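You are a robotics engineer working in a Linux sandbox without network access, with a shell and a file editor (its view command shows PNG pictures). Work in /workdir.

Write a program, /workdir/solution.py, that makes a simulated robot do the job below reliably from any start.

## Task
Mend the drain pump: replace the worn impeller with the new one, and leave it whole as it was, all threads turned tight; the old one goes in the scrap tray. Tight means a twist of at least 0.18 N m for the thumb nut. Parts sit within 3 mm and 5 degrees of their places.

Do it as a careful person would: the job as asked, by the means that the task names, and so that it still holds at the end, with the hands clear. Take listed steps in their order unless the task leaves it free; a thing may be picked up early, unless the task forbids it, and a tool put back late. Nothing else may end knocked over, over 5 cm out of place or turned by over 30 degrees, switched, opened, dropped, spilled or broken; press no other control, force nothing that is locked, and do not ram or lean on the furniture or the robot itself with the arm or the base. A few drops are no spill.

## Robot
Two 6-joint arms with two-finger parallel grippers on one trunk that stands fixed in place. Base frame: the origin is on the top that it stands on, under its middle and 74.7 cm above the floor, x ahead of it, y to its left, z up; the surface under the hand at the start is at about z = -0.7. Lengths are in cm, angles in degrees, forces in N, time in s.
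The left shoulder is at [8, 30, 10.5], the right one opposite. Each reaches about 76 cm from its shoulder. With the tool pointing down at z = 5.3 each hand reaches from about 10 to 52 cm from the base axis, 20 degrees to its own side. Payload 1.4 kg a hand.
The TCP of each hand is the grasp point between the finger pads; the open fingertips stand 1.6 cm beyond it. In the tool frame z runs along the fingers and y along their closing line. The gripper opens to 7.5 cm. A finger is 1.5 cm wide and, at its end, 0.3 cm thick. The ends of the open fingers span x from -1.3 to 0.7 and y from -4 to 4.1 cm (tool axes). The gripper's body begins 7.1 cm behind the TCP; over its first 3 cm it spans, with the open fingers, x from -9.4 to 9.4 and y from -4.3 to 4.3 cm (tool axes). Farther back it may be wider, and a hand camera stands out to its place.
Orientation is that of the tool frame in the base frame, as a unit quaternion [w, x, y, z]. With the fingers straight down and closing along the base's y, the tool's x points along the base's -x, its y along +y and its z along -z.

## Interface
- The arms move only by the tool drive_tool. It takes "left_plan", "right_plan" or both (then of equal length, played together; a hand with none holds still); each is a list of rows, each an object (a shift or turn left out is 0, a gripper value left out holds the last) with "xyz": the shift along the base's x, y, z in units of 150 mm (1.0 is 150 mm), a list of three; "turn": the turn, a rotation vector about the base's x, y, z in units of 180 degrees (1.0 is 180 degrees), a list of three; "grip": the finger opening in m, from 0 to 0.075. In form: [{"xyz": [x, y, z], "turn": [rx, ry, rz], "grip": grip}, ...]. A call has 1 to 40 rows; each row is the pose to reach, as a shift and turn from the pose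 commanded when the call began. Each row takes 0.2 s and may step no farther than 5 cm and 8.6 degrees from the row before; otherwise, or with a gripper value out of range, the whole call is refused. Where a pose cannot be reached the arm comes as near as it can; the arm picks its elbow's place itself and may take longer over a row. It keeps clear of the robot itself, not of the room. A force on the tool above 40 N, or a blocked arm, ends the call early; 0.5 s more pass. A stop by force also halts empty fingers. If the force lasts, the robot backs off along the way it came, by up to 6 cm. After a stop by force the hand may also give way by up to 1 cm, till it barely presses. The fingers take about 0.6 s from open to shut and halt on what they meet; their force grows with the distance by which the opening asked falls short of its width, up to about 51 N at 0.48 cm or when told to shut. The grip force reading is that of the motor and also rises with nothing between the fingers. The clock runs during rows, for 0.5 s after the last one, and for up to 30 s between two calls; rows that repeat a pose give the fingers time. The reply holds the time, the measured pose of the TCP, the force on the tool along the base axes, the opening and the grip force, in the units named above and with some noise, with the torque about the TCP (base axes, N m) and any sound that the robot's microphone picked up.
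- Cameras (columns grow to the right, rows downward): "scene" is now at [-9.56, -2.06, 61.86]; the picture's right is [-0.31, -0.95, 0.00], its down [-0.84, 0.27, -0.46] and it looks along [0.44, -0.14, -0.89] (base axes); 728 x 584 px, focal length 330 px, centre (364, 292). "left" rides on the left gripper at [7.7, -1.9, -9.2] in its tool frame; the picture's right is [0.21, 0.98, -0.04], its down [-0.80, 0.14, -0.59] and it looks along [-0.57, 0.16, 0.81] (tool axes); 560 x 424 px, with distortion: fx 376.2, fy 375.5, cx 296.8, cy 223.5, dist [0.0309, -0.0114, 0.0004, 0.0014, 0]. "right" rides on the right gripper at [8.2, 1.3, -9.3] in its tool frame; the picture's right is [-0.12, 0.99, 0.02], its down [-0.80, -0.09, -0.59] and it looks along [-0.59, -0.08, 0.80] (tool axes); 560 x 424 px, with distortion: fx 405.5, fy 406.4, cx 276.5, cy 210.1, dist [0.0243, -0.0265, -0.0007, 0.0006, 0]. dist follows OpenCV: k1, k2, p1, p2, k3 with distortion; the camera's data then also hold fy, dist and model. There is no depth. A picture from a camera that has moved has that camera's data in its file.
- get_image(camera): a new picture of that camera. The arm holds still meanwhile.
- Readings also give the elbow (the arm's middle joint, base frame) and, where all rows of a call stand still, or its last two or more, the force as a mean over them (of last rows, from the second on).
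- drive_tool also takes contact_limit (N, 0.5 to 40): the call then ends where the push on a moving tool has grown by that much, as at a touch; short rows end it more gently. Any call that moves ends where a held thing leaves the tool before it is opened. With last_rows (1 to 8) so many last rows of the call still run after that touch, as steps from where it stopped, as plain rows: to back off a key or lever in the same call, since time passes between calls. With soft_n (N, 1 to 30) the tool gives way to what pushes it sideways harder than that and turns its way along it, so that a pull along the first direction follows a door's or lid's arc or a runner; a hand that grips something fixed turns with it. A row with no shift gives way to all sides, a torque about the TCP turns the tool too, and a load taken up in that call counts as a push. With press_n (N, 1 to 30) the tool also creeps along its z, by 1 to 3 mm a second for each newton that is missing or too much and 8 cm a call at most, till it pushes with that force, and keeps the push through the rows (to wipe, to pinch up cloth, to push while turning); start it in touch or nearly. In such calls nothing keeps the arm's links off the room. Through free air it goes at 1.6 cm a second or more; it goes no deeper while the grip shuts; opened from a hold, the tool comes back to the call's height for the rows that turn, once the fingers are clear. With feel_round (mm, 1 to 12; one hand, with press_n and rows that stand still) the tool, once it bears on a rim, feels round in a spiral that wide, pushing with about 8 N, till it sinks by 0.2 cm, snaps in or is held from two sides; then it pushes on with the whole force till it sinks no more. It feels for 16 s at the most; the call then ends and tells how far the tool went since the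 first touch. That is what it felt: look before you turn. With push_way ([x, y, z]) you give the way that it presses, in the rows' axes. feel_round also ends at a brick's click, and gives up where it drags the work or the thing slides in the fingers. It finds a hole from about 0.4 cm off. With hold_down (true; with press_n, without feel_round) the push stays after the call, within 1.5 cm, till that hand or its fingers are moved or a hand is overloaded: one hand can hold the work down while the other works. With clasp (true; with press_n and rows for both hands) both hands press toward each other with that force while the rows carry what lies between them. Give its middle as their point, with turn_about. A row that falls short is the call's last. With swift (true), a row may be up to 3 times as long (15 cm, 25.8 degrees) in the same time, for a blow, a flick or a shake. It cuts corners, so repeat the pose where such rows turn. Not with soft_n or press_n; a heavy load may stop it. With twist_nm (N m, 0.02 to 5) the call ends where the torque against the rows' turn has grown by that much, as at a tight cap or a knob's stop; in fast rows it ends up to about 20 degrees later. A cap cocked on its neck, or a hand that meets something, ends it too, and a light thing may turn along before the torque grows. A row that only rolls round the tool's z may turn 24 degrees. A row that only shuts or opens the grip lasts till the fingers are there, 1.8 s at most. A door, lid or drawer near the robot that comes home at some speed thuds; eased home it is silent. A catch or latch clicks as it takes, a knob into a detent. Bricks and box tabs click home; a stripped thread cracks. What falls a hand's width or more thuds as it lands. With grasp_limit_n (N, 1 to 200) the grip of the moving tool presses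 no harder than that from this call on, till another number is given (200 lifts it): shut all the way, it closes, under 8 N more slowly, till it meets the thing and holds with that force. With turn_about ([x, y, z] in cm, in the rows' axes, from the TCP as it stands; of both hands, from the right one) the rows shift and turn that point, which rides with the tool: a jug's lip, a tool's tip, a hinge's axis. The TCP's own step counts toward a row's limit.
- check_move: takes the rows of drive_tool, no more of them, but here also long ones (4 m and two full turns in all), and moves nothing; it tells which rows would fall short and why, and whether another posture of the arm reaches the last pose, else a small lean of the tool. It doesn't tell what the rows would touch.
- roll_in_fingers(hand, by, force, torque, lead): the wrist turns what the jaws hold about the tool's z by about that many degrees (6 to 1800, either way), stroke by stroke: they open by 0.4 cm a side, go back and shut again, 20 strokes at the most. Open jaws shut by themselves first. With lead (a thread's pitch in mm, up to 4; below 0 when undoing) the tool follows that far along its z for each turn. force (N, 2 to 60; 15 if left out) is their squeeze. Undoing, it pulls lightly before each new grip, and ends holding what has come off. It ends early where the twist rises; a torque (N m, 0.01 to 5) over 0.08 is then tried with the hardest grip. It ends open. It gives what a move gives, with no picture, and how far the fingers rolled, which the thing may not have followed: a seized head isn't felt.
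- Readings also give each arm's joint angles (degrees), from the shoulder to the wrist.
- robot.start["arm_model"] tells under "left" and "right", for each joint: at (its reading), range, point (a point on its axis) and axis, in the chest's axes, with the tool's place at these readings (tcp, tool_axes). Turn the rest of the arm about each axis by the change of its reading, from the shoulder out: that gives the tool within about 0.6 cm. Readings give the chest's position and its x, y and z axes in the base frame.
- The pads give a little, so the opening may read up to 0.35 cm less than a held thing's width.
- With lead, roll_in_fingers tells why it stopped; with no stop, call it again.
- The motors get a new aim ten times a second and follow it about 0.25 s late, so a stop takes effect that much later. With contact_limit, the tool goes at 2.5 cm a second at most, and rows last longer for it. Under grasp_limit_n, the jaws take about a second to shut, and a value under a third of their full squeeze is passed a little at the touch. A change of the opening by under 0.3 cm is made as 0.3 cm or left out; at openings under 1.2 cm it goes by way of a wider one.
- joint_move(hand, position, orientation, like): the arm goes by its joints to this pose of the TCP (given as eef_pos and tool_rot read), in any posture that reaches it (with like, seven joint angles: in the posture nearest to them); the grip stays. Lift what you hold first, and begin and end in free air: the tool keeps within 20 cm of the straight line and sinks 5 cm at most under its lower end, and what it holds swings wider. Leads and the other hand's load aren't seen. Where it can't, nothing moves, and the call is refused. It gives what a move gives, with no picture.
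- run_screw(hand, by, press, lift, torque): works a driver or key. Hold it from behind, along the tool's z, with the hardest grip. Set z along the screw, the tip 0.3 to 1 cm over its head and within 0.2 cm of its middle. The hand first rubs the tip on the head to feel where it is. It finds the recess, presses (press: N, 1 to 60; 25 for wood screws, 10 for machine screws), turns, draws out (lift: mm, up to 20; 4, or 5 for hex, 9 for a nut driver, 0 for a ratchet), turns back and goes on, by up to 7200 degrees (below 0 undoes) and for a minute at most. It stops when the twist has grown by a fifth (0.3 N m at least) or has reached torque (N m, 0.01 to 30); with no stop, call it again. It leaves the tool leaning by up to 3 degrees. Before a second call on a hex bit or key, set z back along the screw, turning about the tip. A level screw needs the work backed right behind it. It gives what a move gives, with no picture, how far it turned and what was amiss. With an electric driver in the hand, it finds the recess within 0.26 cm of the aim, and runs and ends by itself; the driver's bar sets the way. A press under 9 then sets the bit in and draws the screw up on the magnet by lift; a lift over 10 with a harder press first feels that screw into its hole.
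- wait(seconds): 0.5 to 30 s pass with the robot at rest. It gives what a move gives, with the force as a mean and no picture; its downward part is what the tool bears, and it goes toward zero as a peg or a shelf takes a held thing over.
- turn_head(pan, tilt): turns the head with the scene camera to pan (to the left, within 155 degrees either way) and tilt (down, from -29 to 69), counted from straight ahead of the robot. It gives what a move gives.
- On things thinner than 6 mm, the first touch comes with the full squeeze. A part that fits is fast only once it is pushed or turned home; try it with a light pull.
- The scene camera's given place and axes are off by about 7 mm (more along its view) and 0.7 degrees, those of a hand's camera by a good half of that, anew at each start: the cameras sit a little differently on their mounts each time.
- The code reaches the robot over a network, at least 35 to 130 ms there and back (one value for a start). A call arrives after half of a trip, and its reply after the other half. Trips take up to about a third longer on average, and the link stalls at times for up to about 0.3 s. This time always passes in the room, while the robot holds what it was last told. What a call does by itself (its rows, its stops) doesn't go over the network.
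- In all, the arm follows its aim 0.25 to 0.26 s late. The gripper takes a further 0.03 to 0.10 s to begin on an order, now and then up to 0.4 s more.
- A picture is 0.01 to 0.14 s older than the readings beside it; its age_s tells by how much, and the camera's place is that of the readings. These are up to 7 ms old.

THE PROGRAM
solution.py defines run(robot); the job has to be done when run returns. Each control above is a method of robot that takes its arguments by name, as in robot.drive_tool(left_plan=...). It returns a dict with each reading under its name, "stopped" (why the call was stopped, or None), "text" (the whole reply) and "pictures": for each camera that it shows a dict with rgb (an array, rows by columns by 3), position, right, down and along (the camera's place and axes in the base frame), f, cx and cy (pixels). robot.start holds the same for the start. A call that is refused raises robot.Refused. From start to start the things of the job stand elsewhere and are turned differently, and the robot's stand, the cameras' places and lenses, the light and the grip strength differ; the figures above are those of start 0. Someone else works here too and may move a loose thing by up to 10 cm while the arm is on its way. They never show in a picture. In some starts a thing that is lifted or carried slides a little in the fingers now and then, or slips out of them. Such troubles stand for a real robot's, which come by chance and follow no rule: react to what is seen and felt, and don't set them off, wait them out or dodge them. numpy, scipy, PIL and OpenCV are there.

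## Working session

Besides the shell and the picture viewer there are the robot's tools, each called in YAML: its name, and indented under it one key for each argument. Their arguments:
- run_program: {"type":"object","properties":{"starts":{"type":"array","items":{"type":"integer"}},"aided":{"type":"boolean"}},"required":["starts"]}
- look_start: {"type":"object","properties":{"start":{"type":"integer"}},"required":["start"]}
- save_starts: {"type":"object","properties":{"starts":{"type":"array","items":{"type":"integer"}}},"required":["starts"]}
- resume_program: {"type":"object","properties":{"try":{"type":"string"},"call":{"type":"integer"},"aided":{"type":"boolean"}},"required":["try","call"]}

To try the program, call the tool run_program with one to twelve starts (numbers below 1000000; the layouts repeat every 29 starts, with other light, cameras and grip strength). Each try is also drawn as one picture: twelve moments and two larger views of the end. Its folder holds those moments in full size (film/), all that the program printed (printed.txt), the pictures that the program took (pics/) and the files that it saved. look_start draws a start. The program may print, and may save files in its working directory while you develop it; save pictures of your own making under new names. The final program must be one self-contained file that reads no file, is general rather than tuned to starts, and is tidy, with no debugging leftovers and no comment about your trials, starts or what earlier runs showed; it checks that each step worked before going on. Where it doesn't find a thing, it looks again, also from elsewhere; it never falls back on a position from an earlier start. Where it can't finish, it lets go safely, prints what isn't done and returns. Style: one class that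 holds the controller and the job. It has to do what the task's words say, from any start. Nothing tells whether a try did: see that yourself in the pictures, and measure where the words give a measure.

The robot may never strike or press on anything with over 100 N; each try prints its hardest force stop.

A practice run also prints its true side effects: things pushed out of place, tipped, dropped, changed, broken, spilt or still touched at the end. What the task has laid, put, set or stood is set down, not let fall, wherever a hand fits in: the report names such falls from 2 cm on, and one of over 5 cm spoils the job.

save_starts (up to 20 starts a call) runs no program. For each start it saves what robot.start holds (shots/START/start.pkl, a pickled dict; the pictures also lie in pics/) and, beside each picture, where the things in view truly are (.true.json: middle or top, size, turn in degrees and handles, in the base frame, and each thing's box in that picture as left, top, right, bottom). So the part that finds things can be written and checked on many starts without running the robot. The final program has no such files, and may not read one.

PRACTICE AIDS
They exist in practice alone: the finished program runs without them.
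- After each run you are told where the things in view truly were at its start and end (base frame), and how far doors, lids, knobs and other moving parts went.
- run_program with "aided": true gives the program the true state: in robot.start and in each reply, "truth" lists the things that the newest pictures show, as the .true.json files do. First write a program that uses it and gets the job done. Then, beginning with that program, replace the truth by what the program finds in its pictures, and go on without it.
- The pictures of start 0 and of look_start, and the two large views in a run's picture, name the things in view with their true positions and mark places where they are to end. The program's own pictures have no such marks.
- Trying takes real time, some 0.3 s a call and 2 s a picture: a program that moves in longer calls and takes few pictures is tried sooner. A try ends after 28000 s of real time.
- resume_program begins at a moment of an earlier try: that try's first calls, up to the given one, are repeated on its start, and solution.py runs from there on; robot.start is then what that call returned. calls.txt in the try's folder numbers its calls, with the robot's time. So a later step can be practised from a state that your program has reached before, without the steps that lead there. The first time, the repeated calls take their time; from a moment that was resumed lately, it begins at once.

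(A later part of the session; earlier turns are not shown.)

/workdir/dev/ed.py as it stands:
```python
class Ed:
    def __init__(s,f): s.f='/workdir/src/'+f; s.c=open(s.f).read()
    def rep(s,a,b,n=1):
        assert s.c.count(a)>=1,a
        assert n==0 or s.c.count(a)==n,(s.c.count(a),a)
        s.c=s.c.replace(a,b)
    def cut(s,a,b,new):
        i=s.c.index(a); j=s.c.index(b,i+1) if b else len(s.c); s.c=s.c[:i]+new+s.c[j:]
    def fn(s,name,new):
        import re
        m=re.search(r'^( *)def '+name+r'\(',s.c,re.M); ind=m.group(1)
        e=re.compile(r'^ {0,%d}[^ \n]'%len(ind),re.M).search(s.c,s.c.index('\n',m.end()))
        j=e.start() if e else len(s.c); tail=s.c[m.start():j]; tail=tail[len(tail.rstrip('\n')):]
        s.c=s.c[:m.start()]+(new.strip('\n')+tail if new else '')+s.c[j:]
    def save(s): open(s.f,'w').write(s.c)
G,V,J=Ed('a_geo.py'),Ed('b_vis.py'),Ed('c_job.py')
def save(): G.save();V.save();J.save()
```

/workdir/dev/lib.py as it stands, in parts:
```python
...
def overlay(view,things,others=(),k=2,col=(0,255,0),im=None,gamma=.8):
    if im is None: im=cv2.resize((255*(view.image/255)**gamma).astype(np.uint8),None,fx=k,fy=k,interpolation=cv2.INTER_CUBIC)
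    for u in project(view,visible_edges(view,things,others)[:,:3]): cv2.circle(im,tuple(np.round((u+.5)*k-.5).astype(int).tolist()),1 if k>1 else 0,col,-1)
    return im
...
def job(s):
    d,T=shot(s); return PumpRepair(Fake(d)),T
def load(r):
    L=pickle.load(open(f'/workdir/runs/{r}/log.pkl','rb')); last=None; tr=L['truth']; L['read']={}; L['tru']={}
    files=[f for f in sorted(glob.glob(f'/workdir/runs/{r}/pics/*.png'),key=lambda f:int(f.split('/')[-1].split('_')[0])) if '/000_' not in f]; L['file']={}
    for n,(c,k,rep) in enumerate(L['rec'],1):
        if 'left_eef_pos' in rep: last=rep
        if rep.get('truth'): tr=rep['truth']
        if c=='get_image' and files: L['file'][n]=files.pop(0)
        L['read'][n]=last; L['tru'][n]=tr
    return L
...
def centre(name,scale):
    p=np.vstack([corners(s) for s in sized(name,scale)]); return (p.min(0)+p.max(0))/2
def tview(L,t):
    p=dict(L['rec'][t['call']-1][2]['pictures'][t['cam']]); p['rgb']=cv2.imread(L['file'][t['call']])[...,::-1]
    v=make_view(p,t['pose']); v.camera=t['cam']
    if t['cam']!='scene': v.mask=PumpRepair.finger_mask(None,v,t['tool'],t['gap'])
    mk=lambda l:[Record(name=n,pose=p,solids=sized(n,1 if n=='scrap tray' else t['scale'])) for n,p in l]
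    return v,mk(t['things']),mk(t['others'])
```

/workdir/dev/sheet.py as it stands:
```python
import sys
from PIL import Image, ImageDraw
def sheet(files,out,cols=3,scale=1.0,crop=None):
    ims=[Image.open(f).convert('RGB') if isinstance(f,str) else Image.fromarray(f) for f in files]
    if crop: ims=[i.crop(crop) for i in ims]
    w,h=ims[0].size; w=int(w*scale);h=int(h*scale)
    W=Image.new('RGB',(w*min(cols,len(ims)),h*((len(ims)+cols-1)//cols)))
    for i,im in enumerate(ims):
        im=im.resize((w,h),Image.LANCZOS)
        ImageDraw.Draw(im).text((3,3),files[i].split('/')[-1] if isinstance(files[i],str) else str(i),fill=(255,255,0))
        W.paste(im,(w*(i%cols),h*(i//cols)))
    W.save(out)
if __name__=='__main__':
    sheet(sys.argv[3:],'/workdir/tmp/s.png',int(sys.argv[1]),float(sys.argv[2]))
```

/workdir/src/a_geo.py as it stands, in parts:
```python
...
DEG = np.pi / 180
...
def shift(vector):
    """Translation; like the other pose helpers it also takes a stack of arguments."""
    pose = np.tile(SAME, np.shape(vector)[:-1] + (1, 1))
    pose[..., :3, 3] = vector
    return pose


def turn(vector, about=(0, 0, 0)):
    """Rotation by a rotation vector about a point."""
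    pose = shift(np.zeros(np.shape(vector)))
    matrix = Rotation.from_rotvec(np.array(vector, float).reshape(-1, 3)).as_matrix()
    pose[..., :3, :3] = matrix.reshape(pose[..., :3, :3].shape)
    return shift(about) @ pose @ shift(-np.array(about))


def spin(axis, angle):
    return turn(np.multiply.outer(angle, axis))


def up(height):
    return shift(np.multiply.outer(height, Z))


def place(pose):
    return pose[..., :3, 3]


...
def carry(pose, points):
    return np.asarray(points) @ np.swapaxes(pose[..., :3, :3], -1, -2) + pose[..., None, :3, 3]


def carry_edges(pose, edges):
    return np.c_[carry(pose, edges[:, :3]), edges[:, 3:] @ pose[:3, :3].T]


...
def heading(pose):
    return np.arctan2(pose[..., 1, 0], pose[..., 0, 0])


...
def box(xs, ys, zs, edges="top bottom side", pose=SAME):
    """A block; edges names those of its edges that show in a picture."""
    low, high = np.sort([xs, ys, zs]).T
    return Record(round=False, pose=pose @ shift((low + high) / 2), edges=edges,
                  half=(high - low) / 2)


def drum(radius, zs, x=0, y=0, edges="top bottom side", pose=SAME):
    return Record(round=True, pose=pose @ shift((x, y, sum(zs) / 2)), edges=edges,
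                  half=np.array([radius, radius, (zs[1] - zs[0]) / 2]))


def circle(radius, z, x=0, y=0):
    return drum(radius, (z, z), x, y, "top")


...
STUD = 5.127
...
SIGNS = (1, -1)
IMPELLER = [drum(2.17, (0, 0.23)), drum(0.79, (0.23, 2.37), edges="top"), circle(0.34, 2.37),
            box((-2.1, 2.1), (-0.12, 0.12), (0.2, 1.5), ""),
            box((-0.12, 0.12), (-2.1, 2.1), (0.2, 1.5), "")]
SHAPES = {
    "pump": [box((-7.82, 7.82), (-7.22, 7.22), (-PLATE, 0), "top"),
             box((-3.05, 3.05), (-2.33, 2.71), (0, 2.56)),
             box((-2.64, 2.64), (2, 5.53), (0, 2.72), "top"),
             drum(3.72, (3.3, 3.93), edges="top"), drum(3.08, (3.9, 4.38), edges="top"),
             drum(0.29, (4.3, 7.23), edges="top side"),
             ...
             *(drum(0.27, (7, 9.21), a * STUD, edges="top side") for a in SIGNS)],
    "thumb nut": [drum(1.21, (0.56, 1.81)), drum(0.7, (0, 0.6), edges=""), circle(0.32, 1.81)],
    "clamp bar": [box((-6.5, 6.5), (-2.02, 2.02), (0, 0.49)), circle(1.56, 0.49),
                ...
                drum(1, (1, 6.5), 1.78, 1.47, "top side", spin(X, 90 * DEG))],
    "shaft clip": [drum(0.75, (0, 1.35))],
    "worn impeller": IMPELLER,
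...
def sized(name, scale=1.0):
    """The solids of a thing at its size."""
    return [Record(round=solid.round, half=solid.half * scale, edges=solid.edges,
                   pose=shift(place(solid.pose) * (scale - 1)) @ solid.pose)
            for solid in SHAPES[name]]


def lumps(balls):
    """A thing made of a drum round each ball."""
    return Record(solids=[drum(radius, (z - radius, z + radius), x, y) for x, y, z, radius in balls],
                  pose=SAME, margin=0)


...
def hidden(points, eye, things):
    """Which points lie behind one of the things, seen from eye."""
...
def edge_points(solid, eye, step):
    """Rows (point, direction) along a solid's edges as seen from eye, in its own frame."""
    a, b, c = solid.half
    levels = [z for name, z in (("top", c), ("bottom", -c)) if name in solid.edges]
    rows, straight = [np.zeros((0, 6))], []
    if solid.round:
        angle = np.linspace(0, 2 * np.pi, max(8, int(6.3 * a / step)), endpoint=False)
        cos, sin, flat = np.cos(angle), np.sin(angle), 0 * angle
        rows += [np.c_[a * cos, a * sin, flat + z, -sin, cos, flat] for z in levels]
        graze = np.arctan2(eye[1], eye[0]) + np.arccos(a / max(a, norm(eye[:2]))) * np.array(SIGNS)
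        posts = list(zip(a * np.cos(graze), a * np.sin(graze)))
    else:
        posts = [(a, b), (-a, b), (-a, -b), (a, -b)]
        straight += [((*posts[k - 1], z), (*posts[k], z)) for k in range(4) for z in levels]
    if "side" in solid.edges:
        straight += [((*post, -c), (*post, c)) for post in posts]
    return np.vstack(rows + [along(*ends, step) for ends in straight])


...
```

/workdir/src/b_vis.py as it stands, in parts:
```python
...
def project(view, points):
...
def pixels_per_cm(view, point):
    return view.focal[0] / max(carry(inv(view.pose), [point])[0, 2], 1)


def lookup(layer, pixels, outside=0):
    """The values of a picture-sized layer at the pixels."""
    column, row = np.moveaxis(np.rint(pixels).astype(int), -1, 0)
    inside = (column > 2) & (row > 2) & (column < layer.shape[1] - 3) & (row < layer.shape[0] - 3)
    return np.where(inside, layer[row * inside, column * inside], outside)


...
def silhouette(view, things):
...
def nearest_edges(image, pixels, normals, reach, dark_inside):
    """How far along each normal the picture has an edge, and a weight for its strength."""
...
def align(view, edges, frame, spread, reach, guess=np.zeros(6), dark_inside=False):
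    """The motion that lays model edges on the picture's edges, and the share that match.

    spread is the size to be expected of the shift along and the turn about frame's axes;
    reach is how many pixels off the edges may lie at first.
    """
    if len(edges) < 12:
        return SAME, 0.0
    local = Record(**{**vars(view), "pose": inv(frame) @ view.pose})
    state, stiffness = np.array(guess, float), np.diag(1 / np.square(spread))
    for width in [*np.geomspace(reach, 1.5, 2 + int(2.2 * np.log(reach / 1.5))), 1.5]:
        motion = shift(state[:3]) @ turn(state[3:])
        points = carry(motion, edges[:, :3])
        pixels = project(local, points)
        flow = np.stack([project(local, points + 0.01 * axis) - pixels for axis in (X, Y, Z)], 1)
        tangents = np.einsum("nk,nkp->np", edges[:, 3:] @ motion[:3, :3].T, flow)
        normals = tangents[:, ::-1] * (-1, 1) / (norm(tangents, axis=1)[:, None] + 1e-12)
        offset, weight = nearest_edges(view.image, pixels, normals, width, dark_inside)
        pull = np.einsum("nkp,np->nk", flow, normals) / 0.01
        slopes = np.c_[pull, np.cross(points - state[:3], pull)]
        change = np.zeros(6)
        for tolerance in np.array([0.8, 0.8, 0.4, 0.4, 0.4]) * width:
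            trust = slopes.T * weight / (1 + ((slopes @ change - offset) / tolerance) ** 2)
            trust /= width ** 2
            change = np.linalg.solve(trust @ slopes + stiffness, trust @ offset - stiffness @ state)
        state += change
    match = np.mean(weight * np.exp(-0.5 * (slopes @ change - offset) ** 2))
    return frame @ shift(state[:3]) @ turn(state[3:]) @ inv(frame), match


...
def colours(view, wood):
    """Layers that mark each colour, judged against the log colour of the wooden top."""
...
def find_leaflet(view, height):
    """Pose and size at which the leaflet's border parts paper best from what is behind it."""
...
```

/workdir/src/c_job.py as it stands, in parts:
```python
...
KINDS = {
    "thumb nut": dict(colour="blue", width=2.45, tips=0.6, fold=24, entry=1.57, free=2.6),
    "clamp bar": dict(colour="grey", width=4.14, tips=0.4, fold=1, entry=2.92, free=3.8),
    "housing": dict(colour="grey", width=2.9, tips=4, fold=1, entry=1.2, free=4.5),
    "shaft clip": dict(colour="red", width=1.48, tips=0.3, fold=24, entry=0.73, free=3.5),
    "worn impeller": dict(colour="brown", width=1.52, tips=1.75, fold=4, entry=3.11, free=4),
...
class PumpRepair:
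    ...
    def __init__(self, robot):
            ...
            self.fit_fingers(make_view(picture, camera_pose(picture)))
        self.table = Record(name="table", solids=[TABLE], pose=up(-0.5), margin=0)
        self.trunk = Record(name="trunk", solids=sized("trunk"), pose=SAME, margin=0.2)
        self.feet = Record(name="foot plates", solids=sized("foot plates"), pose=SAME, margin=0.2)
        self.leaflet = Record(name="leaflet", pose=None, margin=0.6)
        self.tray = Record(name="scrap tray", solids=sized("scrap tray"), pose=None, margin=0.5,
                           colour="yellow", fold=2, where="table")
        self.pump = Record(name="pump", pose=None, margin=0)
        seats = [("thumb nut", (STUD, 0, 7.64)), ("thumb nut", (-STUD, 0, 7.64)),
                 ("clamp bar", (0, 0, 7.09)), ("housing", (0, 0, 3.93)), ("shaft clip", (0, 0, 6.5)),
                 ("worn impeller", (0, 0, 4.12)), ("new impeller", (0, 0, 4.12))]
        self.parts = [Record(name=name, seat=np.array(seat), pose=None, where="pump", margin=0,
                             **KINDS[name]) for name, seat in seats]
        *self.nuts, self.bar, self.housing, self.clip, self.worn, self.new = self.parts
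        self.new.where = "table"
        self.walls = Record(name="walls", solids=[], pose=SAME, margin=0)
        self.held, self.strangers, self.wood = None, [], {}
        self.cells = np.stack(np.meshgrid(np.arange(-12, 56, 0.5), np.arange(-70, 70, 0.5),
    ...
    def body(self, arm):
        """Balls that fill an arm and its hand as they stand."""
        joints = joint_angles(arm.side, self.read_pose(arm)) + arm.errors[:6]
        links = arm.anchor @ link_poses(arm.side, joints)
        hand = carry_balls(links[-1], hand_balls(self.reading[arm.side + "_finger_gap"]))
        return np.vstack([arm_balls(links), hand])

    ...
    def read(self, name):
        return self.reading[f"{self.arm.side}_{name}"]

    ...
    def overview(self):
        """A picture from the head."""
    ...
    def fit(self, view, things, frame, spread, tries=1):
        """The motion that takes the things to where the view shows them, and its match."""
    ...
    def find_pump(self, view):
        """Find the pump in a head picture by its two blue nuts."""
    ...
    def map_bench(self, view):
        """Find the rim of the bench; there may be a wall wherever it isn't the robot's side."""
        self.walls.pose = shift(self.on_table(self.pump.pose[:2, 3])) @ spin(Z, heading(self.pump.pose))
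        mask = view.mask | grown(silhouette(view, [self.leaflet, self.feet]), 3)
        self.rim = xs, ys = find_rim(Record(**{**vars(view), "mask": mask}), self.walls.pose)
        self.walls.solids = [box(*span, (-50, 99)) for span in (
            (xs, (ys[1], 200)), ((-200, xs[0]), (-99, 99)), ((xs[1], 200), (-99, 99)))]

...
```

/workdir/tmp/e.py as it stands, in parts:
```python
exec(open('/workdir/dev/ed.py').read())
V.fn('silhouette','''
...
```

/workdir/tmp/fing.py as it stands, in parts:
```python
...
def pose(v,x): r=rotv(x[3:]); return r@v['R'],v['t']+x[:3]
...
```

```bash
cd /workdir && grep '!!' runs/019_start8/out.txt | cut -c1-600; grep -e seek -e 'fit scrap' -e overview runs/019_start9/out.txt | head; cat > tmp/b2.py <<'E'
exec(open('dev/lib.py').read())
for r,rng in (('019_start29',range(265,270)),('019_start3',range(135,143))):
    L=load(r); side='right' if '29' in r else 'left'
    for n in rng:
        c,k,rep=L['rec'][n-1]
        print(n,c,len(k.get(side+'_plan',[])),rep.get('time_s'),rep.get(side+'_eef_pos'),rep.get(side+'_finger_gap'),rep.get(side+'_finger_force'),[(t['centre'],t['tilt']) for t in L['tru'][n] if t['name']==('clamp bar' if '29' in r else 'pump housing')])
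for r in ('019_start29','019_start10','019_start16'):
    L=load(r); S={}
    for n in L['tru']:
        for t in L['tru'][n]: S.setdefault(t['name'],t.get('size'))
    print(L['scale'],{k:v for k,v in S.items() if k in('shaft clip','thumb nut','new impeller','worn impeller','clamp bar','pump housing')})
E
python tmp/b2.py
```

```text
[15 t33.7]   !! drive_tool ["right hand out of reach, approached as far as the arm can: row 13 (row 13: the arm would meet the robot's body; short by 0.8 cm and 8.0 degrees)"]
[20 t36.7]   !! drive_tool ['right hand out of reach, approached as far as the arm can: row 7 (row 7: joint 4 at its end (1 is at the shoulder); short by 1.2 cm and 1.0 degrees)']
[26 t43.2]   !! drive_tool ['right hand out of reach, approached as far as the arm can: row 8 (row 8: joint 6 at its end (1 is at the shoulder); short by 0.1 cm and 6.0 degrees)']
[1 t0.0] overview 0.90 167
[17 t39.8] overview 0.88 136
[18 t39.8] overview 0.87 136
[21 t42.6] overview 0.89 168
[24 t45.0] overview 0.88 166
[27 t47.2] overview 0.93 146
265 get_image 0 None None None None [([29.7, -47.8, -0.1], 0)]
266 drive_tool 1 406.7 [29.28, -48.04, 1.36] 4.07 50.9 [([29.7, -47.8, 0.0], 0)]
267 drive_tool 10 409.3 [29.25, -48.0, 4.77] 3.15 0.0 [([29.5, -48.1, 0.0], 0)]
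268 get_image 0 None None None None [([29.5, -48.1, -0.1], 0)]
269 drive_tool 22 410.1 [29.27, -47.99, 5.03] 0.0 39.6 [([29.5, -48.1, -0.1], 0)]
135 get_image 0 None None None None [([17.4, 14.7, 8.4], 0)]
136 drive_tool 1 276.8 [18.81, 14.37, 11.01] 2.99 51.0 [([17.4, 14.7, 8.4], 0)]
137 drive_tool 12 279.8 [18.8, 14.46, 15.31] 2.99 51.5 [([17.3, 14.7, 12.7], 0)]
138 get_image 0 None None None None [([17.3, 14.7, 12.7], 0)]
139 get_image 0 None None None None [([17.3, 14.7, 12.7], 0)]
140 drive_tool 11 283.5 [5.16, 10.6, 8.63] 3.04 0.5 [([4.4, 12.0, 3.7], 0)]
141 get_image 0 None None None None [([3.7, 12.1, 2.6], 2)]
142 drive_tool 3 284.5 [5.16, 10.69, 8.38] 0.0 36.9 [([3.9, 12.1, 2.5], 0)]
0.9906866695492389 {'new impeller': [4.3, 4.3, 2.3], 'pump housing': [6.7, 9.8, 6.1], 'clamp bar': [12.9, 4.1, 1.3], 'thumb nut': [2.4, 2.4, 1.9], 'shaft clip': [1.5, 1.5, 1.4], 'worn impeller': [4.3, 4.3, 2.3]}
0.992501633905932 {'new impeller': [4.3, 4.3, 2.3], 'pump housing': [6.7, 9.8, 6.1], 'clamp bar': [12.9, 4.1, 1.3], 'thumb nut': [2.4, 2.4, 1.9], 'shaft clip': [1.5, 1.5, 1.4], 'worn impeller': [4.3, 4.3, 2.3]}
1.0609267718888988 {'new impeller': [4.6, 4.6, 2.5], 'pump housing': [7.2, 10.6, 6.5], 'clamp bar': [13.9, 4.4, 1.4], 'thumb nut': [2.6, 2.6, 2.0], 'shaft clip': [1.6, 1.6, 1.5], 'worn impeller': [4.6, 4.6, 2.5]}
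```

```bash
cd /workdir && cat dev/sheet.py; cat > tmp/b3.py <<'E'
exec(open('dev/lib.py').read())
def crop(L,t,half=70,k=4,ov=True):
    v,th,ot=tview(L,t); im=overlay(v,th,ot,k=k) if ov else cv2.resize((255*(v.image/255)**.8).astype(np.uint8),None,fx=k,fy=k,interpolation=cv2.INTER_CUBIC)
    c=project(v,carry(th[0].pose,[centre(th[0].name,t['scale'])]))[0]
    im=cv2.copyMakeBorder(im,half*k,half*k,half*k,half*k,0); x,y=np.clip(c*k,0,np.array(im.shape[1::-1])-2*half*k).astype(int)
    im=im[y:y+2*half*k,x:x+2*half*k].copy(); cv2.putText(im,f"{t['call']} {t['match']:.2f}",(5,20),0,.6,(255,255,0),2); return im
if __name__=='__main__':
    L=load('019_start16'); ims=[]
    for c in (211,215,218,224,231):
        t=[t for t in L['tr'] if t['call']==c and t['things'][0][0]=='shaft clip'][0]; ims.append(crop(L,t,60))
    L=load('019_start10')
    t=[t for t in L['tr'] if t['call']==233 and t['things'][0][0]=='shaft clip'][0]; ims.append(crop(L,t,60))
    cv2.imwrite('tmp/s.png',np.vstack([np.hstack(ims[:3]),np.hstack(ims[3:])])[...,::-1])
E
python tmp/b3.py
```

```text
import sys
from PIL import Image, ImageDraw
def sheet(files,out,cols=3,scale=1.0,crop=None):
    ims=[Image.open(f).convert('RGB') if isinstance(f,str) else Image.fromarray(f) for f in files]
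    if crop: ims=[i.crop(crop) for i in ims]
    w,h=ims[0].size; w=int(w*scale);h=int(h*scale)
    W=Image.new('RGB',(w*min(cols,len(ims)),h*((len(ims)+cols-1)//cols)))
    for i,im in enumerate(ims):
        im=im.resize((w,h),Image.LANCZOS)
        ImageDraw.Draw(im).text((3,3),files[i].split('/')[-1] if isinstance(files[i],str) else str(i),fill=(255,255,0))
        W.paste(im,(w*(i%cols),h*(i//cols)))
    W.save(out)
if __name__=='__main__':
    sheet(sys.argv[3:],'/workdir/tmp/s.png',int(sys.argv[1]),float(sys.argv[2]))
```

View /workdir/tmp/s.png

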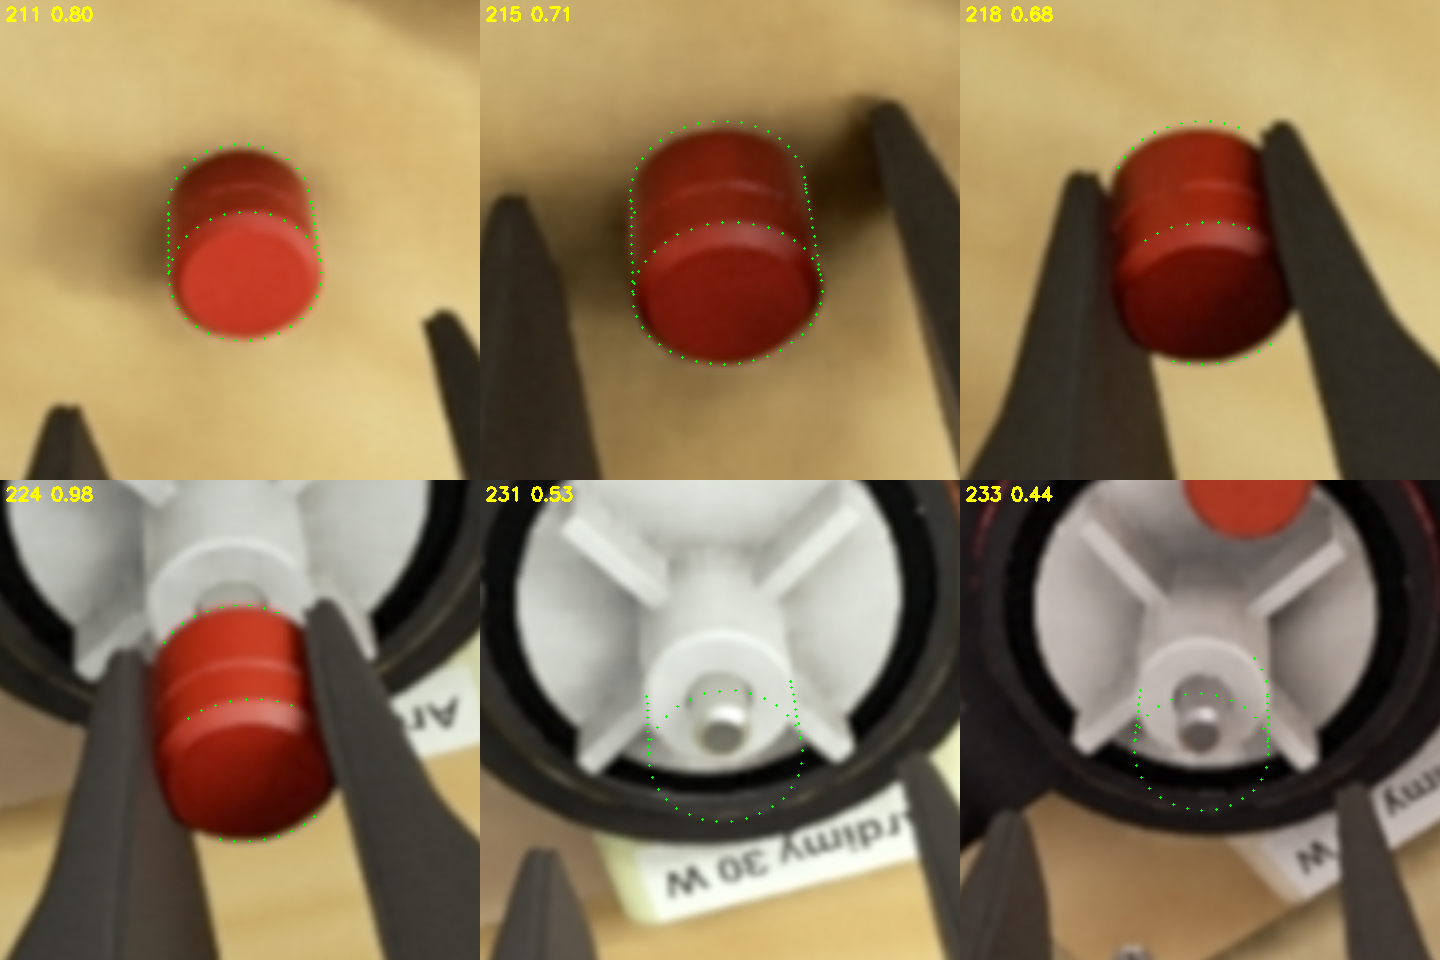

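```bash
cd /workdir && cat > tmp/b4.py <<'E'
__name__='x'
exec(open('tmp/b3.py').read())
ims=[]
for r,name,idx in (('019_start10','thumb nut',0),('019_start16','thumb nut',-3),('019_start10','thumb nut',-9),('019_start10','new impeller',-3),('019_start16','new impeller',11),('019_start16','worn impeller',0)):
    L=load(r); t=[t for t in L['tr'] if t['things'][0][0]==name][idx]
    ims.append(crop(L,t,60,4) if 'nut' in name else cv2.resize(crop(L,t,90,3),(480,480)))
cv2.imwrite('tmp/s.png',np.vstack([np.hstack(ims[:3]),np.hstack(ims[3:])])[...,::-1])
E
python tmp/b4.py
```

```text
(no output)
```

View /workdir/tmp/s.png

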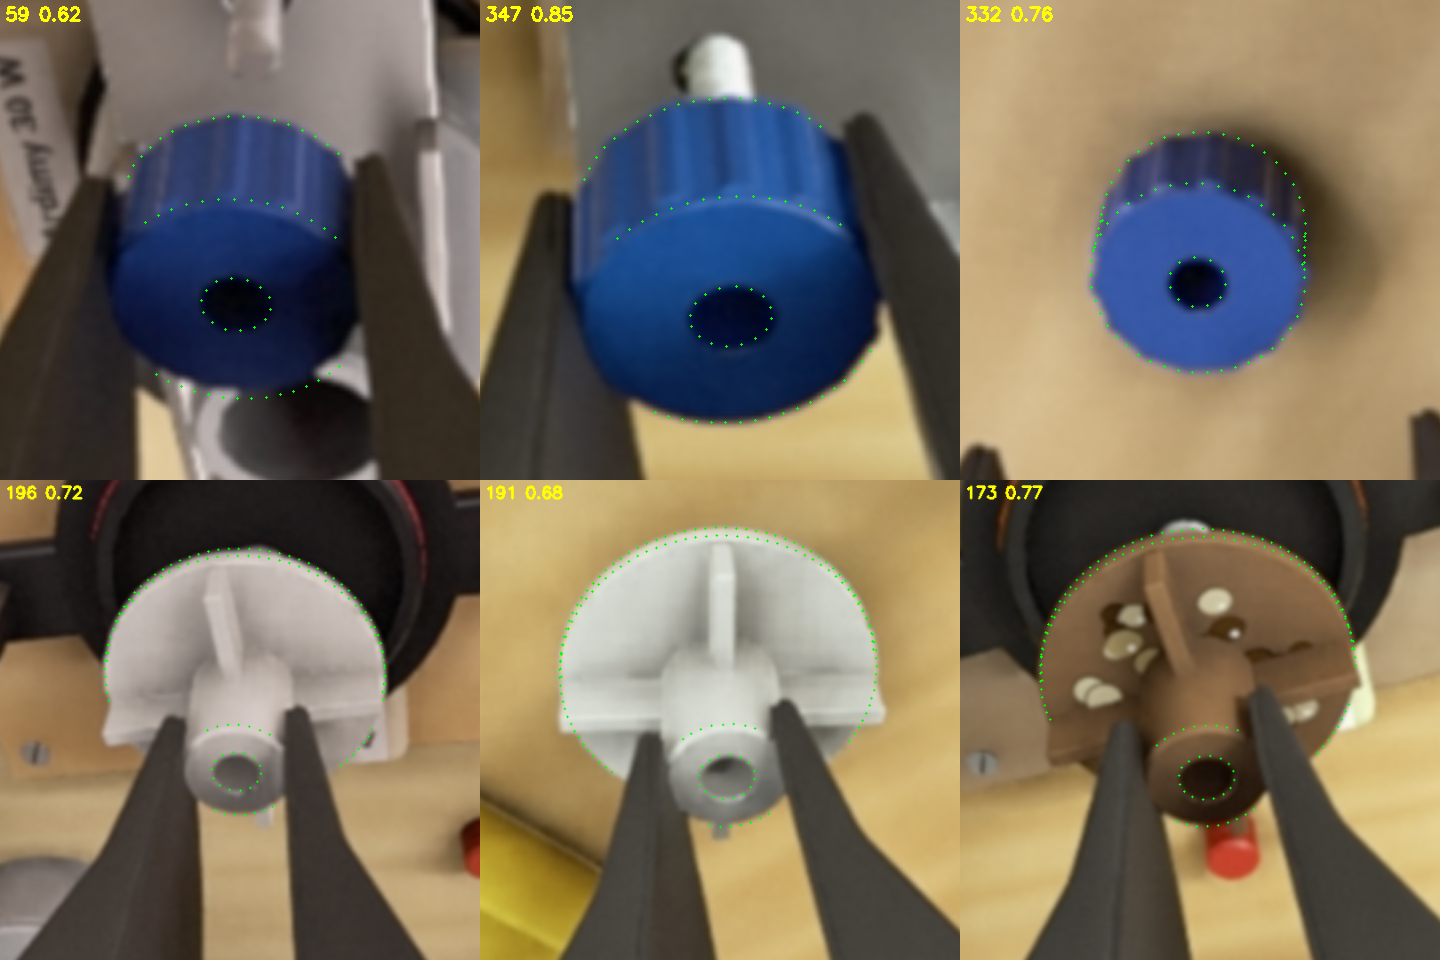

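```bash
cd /workdir && cat > tmp/ba2.py <<'E'
exec(open('dev/lib.py').read())
import os
P=dict(nr=1.21,nz0=.56,nz1=1.81,nh=.32,nhz=1.81,
  cr=.73,cz0=.08,cz1=1.27,ctr=.65,ctz=1.38,
  ir=2.17,iz0=0.,iz=.23,ihr=.79,ihz=2.37,ihole=.34,iholez=2.37,vl=2.12,vw=.11,vz=1.5)
def model(P):
    imp=[drum(P['ir'],(P['iz0'],P['iz'])),drum(P['ihr'],(P['iz'],P['ihz']),edges='top'),circle(P['ihole'],P['ihz']),
         box((-P['vl'],P['vl']),(-P['vw'],P['vw']),(.2,P['vz']),'top'),box((-P['vw'],P['vw']),(-P['vl'],P['vl']),(.2,P['vz']),'top')]
    return {'thumb nut':[drum(P['nr'],(P['nz0'],P['nz1'])),drum(.7,(0,.6),edges=''),circle(P['nh'],P['nz1'])],
      'shaft clip':[drum(P['cr'],(P['cz0'],P['cz1'])),circle(P['ctr'],P['ctz'])],'worn impeller':imp,'new impeller':imp}
K=list(P); V=[]
for r in sorted(os.listdir('runs')):
    if r[:3] not in('017','018','019') or not os.path.exists(f'runs/{r}/log.pkl'): continue
    L=load(r); last={}
    for t in L['tr']:
        if t['cam']=='scene' or t['call'] not in L['file']: continue
        k=(t['call'],t['things'][0][0])
        if k not in last or t['match']>last[k]['match']: last[k]=t
    done=False; cnt={}
    for (c,n),t in last.items():
        if n=='new impeller': done=True
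        if t['match']<.58 or (n=='pump' and done) or not any(x in model(P) for x,_ in t['things']): continue
        cnt[n]=cnt.get(n,0)+1
        if n=='thumb nut' and cnt[n]>4: continue
        t['scale']=L['scale']; v,th,ot=tview(L,t)
        if 'impeller' in n:
            tr=[x for x in L['tru'][c] if x['name']==n]
            if not tr: continue
            th[0].pose=th[0].pose@spin(Z,tr[0]['yaw']*DEG-heading(th[0].pose))
        v.image=v.image.astype(np.float16); V.append((r,t,v,th,ot))
print(len(V))
def setP(P,th,s):
    SHAPES.update(model(P))
    for x in th: x.solids=sized(x.name,s)
def alledges(v,th):
    eye=place(v.pose); step=3.5/pixels_per_cm(v,place(th[0].pose))
    return np.vstack([carry_edges(x.pose@s.pose,edge_points(s,carry(inv(x.pose@s.pose),[eye])[0],step)) for x in th for s in x.solids])
def system(v,th,ot,width):
    E=alledges(v,th); ok=(lookup(v.mask,project(v,E[:,:3]),1)==0)&~hidden(E[:,:3],place(v.pose),th+ot); e=E[ok]
    px=project(v,e[:,:3]); flow=np.stack([project(v,e[:,:3]+.01*a)-px for a in (X,Y,Z)],1)/.01
    tg=np.einsum('nk,nkp->np',e[:,3:],flow); n=tg[:,::-1]*(-1,1)/(norm(tg,axis=1)[:,None]+1e-12)
    off,w=nearest_edges(v.image.astype(np.float32),px,n,width,False); pull=np.einsum('nkp,np->nk',flow,n)
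    return E,ok,off,w,pull
for it,width in enumerate((2.5,2,1.5,1.5,1.5,1.5,1.5,1.5)):
    H=np.eye(len(K))*20.; g=np.zeros(len(K)); back=[]; M={}
    for r,t,v,th,ot in V:
        setP(P,th,t['scale']); E,ok,off,w,pull=system(v,th,ot,width)
        M.setdefault(th[0].name,[]).append(np.mean(w*np.exp(-.5*off**2)))
        w=w/(1+(off/(.5*width))**2); c=place(th[0].pose)
        A=np.c_[pull,np.cross(E[ok,:3]-c,pull)]; B=np.zeros((len(A),len(K)))
        for i,k in enumerate(K):
            if not any({'n':'nut','c':'clip','i':'imp','v':'imp'}[k[0]] in x.name for x in th): continue
            setP({**P,k:P[k]+1e-5},th,t['scale']); E2=alledges(v,th)
            if E2.shape==E.shape: B[:,i]=((E2-E)[ok,:3]*pull).sum(1)/1e-5
        AA=inv((A.T*w)@A+np.diag([4,4,4,300,300,300])); AB=(A.T*w)@B; Ao=(A.T*w)@off
        H+=(B.T*w)@B-AB.T@AA@AB; g+=(B.T*w)@off-AB.T@AA@Ao; back.append((AA,AB,Ao,c))
    d=np.linalg.solve(H,g)*1.3
    for i,k in enumerate(K): P[k]+=d[i]
    for (r,t,v,th,ot),(AA,AB,Ao,c) in zip(V,back):
        s=AA@(Ao-AB@d)
        for x in th: x.pose=shift(s[:3])@turn(s[3:],c)@x.pose
    print({k:round(float(np.mean(m)),3) for k,m in M.items()},' '.join(f'{k}={v:.3f}' for k,v in P.items()),flush=True)
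E
OMP_NUM_THREADS=1 timeout 570 python tmp/ba2.py
```

```text
334
{'pump': 0.642, 'thumb nut': 0.792, 'shaft clip': 0.46, 'worn impeller': 0.651, 'new impeller': 0.643} nr=1.202 nz0=0.542 nz1=1.816 nh=0.323 nhz=1.810 cr=0.741 cz0=0.083 cz1=1.352 ctr=0.649 ctz=1.484 ir=2.176 iz0=0.172 iz=0.287 ihr=0.780 ihz=2.385 ihole=0.322 iholez=2.370 vl=2.118 vw=0.086 vz=1.529
{'pump': 0.663, 'thumb nut': 0.809, 'shaft clip': 0.874, 'worn impeller': 0.726, 'new impeller': 0.711} nr=1.199 nz0=0.536 nz1=1.818 nh=0.323 nhz=1.810 cr=0.743 cz0=0.108 cz1=1.351 ctr=0.632 ctz=1.502 ir=2.176 iz0=0.237 iz=0.308 ihr=0.778 ihz=2.409 ihole=0.320 iholez=2.370 vl=2.117 vw=0.074 vz=1.550
{'pump': 0.672, 'thumb nut': 0.814, 'shaft clip': 0.92, 'worn impeller': 0.741, 'new impeller': 0.731} nr=1.197 nz0=0.531 nz1=1.817 nh=0.323 nhz=1.810 cr=0.742 cz0=0.113 cz1=1.353 ctr=0.629 ctz=1.500 ir=2.177 iz0=0.297 iz=0.320 ihr=0.776 ihz=2.442 ihole=0.318 iholez=2.370 vl=2.115 vw=0.068 vz=1.580
{'pump': 0.675, 'thumb nut': 0.816, 'shaft clip': 0.924, 'worn impeller': 0.767, 'new impeller': 0.756} nr=1.196 nz0=0.528 nz1=1.817 nh=0.323 nhz=1.810 cr=0.742 cz0=0.114 cz1=1.352 ctr=0.628 ctz=1.499 ir=2.177 iz0=0.327 iz=0.331 ihr=0.773 ihz=2.473 ihole=0.317 iholez=2.370 vl=2.115 vw=0.063 vz=1.603
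{'pump': 0.676, 'thumb nut': 0.818, 'shaft clip': 0.922, 'worn impeller': 0.781, 'new impeller': 0.766} nr=1.196 nz0=0.526 nz1=1.817 nh=0.323 nhz=1.810 cr=0.741 cz0=0.113 cz1=1.350 ctr=0.628 ctz=1.497 ir=2.177 iz0=0.338 iz=0.338 ihr=0.771 ihz=2.497 ihole=0.316 iholez=2.370 vl=2.118 vw=0.058 vz=1.616
{'pump': 0.676, 'thumb nut': 0.819, 'shaft clip': 0.923, 'worn impeller': 0.791, 'new impeller': 0.77} nr=1.195 nz0=0.525 nz1=1.817 nh=0.323 nhz=1.810 cr=0.741 cz0=0.112 cz1=1.349 ctr=0.627 ctz=1.495 ir=2.177 iz0=0.341 iz=0.341 ihr=0.769 ihz=2.510 ihole=0.315 iholez=2.370 vl=2.121 vw=0.052 vz=1.619
{'pump': 0.677, 'thumb nut': 0.82, 'shaft clip': 0.922, 'worn impeller': 0.796, 'new impeller': 0.773} nr=1.194 nz0=0.523 nz1=1.817 nh=0.323 nhz=1.810 cr=0.741 cz0=0.112 cz1=1.348 ctr=0.627 ctz=1.495 ir=2.177 iz0=0.343 iz=0.343 ihr=0.769 ihz=2.516 ihole=0.315 iholez=2.370 vl=2.127 vw=0.042 vz=1.615
{'pump': 0.677, 'thumb nut': 0.82, 'shaft clip': 0.921, 'worn impeller': 0.801, 'new impeller': 0.779} nr=1.194 nz0=0.522 nz1=1.817 nh=0.323 nhz=1.810 cr=0.742 cz0=0.112 cz1=1.348 ctr=0.628 ctz=1.495 ir=2.177 iz0=0.343 iz=0.343 ihr=0.769 ihz=2.517 ihole=0.314 iholez=2.370 vl=2.134 vw=0.028 vz=1.604
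```

```bash
cd /workdir && cat > tmp/b5.py <<'E'
exec(open('dev/lib.py').read())
import os
D={}
for r in sorted(os.listdir('runs')):
    if r[:3] not in('017','018','019') or not os.path.exists(f'runs/{r}/log.pkl'): continue
    L=load(r); S={}
    for n in L['tru']:
        for t in L['tru'][n]: S.setdefault(t['name'],t)
    if 'clamp bar' not in S or 'scrap tray' not in S or L['scale']==1: continue
    s=L['scale']; D.setdefault('scale',[]).append([S['clamp bar']['size'][0]/13/s,S['pump housing']['size'][1]/s])
    z=np.mean([S[k]['foot_top_z'][0] for k in ('scrap tray','dust filter','trim sleeve') if k in S])
    for k in ('thumb nut','clamp bar','pump housing','shaft clip','worn impeller'):
        if k in S: D.setdefault(k,[]).append(np.r_[(np.array(S[k]['foot_top_z'])-z-1.8)/s,(S[k]['centre'][2]-z-1.8)/s,np.array(S[k]['size'])/s])
np.set_printoptions(precision=3)
for k,v in D.items(): print(k,len(v),np.mean(v,0),np.std(v,0))
E
python tmp/b5.py; python - <<'E'
exec(open('/workdir/dev/ed.py').read())
G.rep('''        rows += [np.c_[a * cos, a * sin, flat + z, -sin, cos, flat] for z in levels]
''','''        rows += [np.c_[a * cos, a * sin, flat + z, -sin, cos, flat] for z in levels]
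        if "far top" in solid.edges:
            rows[1] = rows[1][cos * eye[0] + sin * eye[1] < a]
''')
save()
c=open('/workdir/tmp/ba2.py').read()
c=c.replace("drum(P['ir'],(P['iz0'],P['iz']))","drum(P['ir'],(P['iz0'],P['iz0']+.2),edges='far top bottom')").replace("(P['iz'],P['ihz'])","(.2,P['ihz'])").replace("-P['vw'],P['vw']","-.11,.11").replace("ctz=1.38","ctz=1.48").replace("cz1=1.27","cz1=1.34")
open('/workdir/tmp/ba2.py','w').write(c)
E
OMP_NUM_THREADS=1 timeout 570 python tmp/ba2.py | sed -n '1p;4p;8,9p'
```

```text
scale 21 [0.999 9.877] [0.009 0.093]
thumb nut 21 [7.615 9.497 8.561 2.452 2.452 1.887] [0.096 0.102 0.09  0.045 0.045 0.03 ]
clamp bar 21 [ 7.068  8.357  7.738 12.981  4.126  1.278] [0.078 0.081 0.077 0.121 0.043 0.03 ]
pump housing 21 [ 3.912 10.039  7.002  6.783  9.877  6.102] [0.051 0.099 0.065 0.07  0.093 0.066]
shaft clip 17 [6.54  7.915 7.219 1.481 1.481 1.381] [0.042 0.06  0.042 0.03  0.03  0.031]
worn impeller 12 [4.137 6.534 5.32  4.329 4.329 2.364] [0.028 0.053 0.03  0.036 0.036 0.037]
334
{'pump': 0.671, 'thumb nut': 0.814, 'shaft clip': 0.922, 'worn impeller': 0.739, 'new impeller': 0.713} nr=1.197 nz0=0.531 nz1=1.817 nh=0.323 nhz=1.810 cr=0.743 cz0=0.109 cz1=1.346 ctr=0.629 ctz=1.493 ir=2.176 iz0=0.141 iz=0.230 ihr=0.787 ihz=2.367 ihole=0.324 iholez=2.370 vl=2.143 vw=0.110 vz=1.544
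{'pump': 0.674, 'thumb nut': 0.82, 'shaft clip': 0.921, 'worn impeller': 0.755, 'new impeller': 0.732} nr=1.194 nz0=0.523 nz1=1.817 nh=0.323 nhz=1.810 cr=0.741 cz0=0.109 cz1=1.345 ctr=0.627 ctz=1.491 ir=2.167 iz0=0.169 iz=0.230 ihr=0.786 ihz=2.378 ihole=0.321 iholez=2.370 vl=2.170 vw=0.110 vz=1.573
{'pump': 0.675, 'thumb nut': 0.82, 'shaft clip': 0.922, 'worn impeller': 0.755, 'new impeller': 0.734} nr=1.194 nz0=0.522 nz1=1.817 nh=0.323 nhz=1.810 cr=0.741 cz0=0.109 cz1=1.345 ctr=0.628 ctz=1.492 ir=2.165 iz0=0.173 iz=0.230 ihr=0.786 ihz=2.380 ihole=0.321 iholez=2.370 vl=2.178 vw=0.110 vz=1.577
```

```bash
cd /workdir && python - <<'E'
exec(open('/workdir/dev/ed.py').read())
G.cut('IMPELLER = [','SHAPES = {','''IMPELLER = [drum(2.17, (0.17, 0.37), edges="far top bottom"), drum(0.79, (0, 2.38), edges="top"),
            circle(0.32, 2.38), box((-2.16, 2.16), (-0.11, 0.11), (0.3, 1.57), "top"),
            box((-0.11, 0.11), (-2.16, 2.16), (0.3, 1.57), "top")]
''')
G.rep('''[drum(1.21, (0.56, 1.81)), drum(0.7, (0, 0.6), edges=""), circle(0.32, 1.81)]''','''[drum(1.195, (0.56, 1.86)), drum(0.7, (0, 0.6), edges=""), circle(0.32, 1.86)]''')
G.rep('''[drum(0.75, (0, 1.35))]''','''[drum(0.74, (0, 1.24)), circle(0.63, 1.38)]''')
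J.rep('''(STUD, 0, 7.64)), ("thumb nut", (-STUD, 0, 7.64))''','''(STUD, 0, 7.6)), ("thumb nut", (-STUD, 0, 7.6))''')
J.rep('''(0, 0, 6.5))''','''(0, 0, 6.59))''')
save()
E
cat > tmp/b6.py <<'E'
exec(open('dev/lib.py').read())
import os
D={}
j,_=job(0)
for r in sorted(os.listdir('runs')):
    if r[:3] not in sys.argv[1:] or not os.path.exists(f'runs/{r}/log.pkl'): continue
    L=load(r); first={}
    for t in L['tr']:
        if t['cam']!='scene' and t['call'] in L['file']: first.setdefault((t['call'],t['things'][0][0]),t)
    prev=None; seen=set()
    for (c,n),t in first.items():
        if n not in KINDS: continue
        held=abs(t['gap']-KINDS[n]['width']*t['scale'])<.4
        if held and prev!=n:
            v,th,ot=tview(L,t); j.things=lambda *a:ot; j.held=None
            if n=='shaft clip' and 'new impeller' not in seen: th[0].pose=up(.09)@th[0].pose
            seen.add(n); p0=th[0].pose
            if n=='new impeller':
                tr=[x for x in L['tru'][c] if x['name']==n]; th[0].pose=th[0].pose@spin(Z,tr[0]['yaw']*DEG-heading(th[0].pose))
            fr=t['tool']@spin(Y,-35*DEG)
            for i in range(2):
                m,q=j.fit(v,th,fr,np.array([.3,.05,.3,.02,.04,.03]),6); th[0].pose=m@th[0].pose
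            c0=[centre(n,t['scale'])]
            D.setdefault((n,'table' if 'new impeller' in seen else 'pump'),[]).append(np.r_[(carry(inv(fr)@th[0].pose,c0)-carry(inv(fr)@p0,c0))[0],(inv(t['tool'])@th[0].pose)[:2,2]/DEG,q])
        prev=n if held else None
for k,v in D.items(): print(k,len(v),np.median(v,0),np.std(v,0))
E
python tmp/b6.py 017 018 019
```

```text
('thumb nut', 'pump') 13 [ 0.02 -0.01  0.21 -3.07 -0.24  0.8 ] [0.01 0.03 0.13 0.95 0.9  0.03]
('clamp bar', 'pump') 6 [-0.    0.   -0.03 -0.64 -0.26  0.8 ] [0.01 0.01 0.08 0.19 0.64 0.01]
('housing', 'pump') 6 [-0.    0.   -0.    0.36 -0.11  0.8 ] [0.   0.   0.02 0.09 0.21 0.04]
('shaft clip', 'pump') 5 [ 0.01 -0.02  0.07 -0.83  0.06  0.96] [0.01 0.02 0.16 0.21 0.22 0.03]
('worn impeller', 'pump') 5 [ 0.05  0.03 -0.02 -0.35  0.74  0.77] [0.01 0.01 0.05 0.23 0.58 0.05]
('new impeller', 'table') 12 [ 0.04 -0.    0.05 -1.33 -0.21  0.72] [0.03 0.01 0.09 1.24 0.69 0.06]
('shaft clip', 'table') 4 [-0.04 -0.02 -0.12  0.   -0.13  0.96] [0.02 0.03 0.17 0.56 0.3  0.02]
('housing', 'table') 4 [-0.    0.   -0.02  0.09 -0.15  0.75] [0.01 0.   0.03 0.22 0.19 0.03]
('clamp bar', 'table') 3 [ 0.    0.   -0.01 -0.09  0.42  0.84] [0.   0.   0.01 0.91 0.48 0.07]
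('thumb nut', 'table') 4 [ 0.02 -0.01  0.07 -0.42  0.43  0.87] [0.   0.   0.03 0.96 0.6  0.04]
```

```bash
cd /workdir
cat > tmp/b7.py <<'E'
exec(open('dev/lib.py').read())
L=load('019_start9'); j,T=job(9); v=j.overview()
j.leaflet.pose,size=find_leaflet(v,-.5); j.leaflet.solids=sized('leaflet',size); j.find_pump(v); j.map_bench(v); print(j.rim)
ims=[]
for c in (17,27):
    p=dict(L['rec'][c-1][2]['pictures']['scene']); p['rgb']=cv2.imread(L['file'][c])[...,::-1]
    j.reading=L['read'][c]; j.robot.start['pictures']['scene']=p; v=j.overview()
    im=v.image.astype(np.uint8).copy(); y=j.colours(v)['yellow']
    robot = [j.trunk, j.feet, *(lumps(j.body(arm)[:12]) for arm in j.arms)]
    m=v.mask|silhouette(v,robot); im[y]=(255,0,255); cv2.drawContours(im,cv2.findContours(m,cv2.RETR_LIST,1)[0],-1,(0,255,0),1); ims.append(im)
cv2.imwrite('tmp/s.png',np.hstack(ims)[...,::-1])
E
python tmp/b7.py
```

```text
([np.int64(-58), np.int64(71)], [np.int64(-25), np.int64(52)])
```

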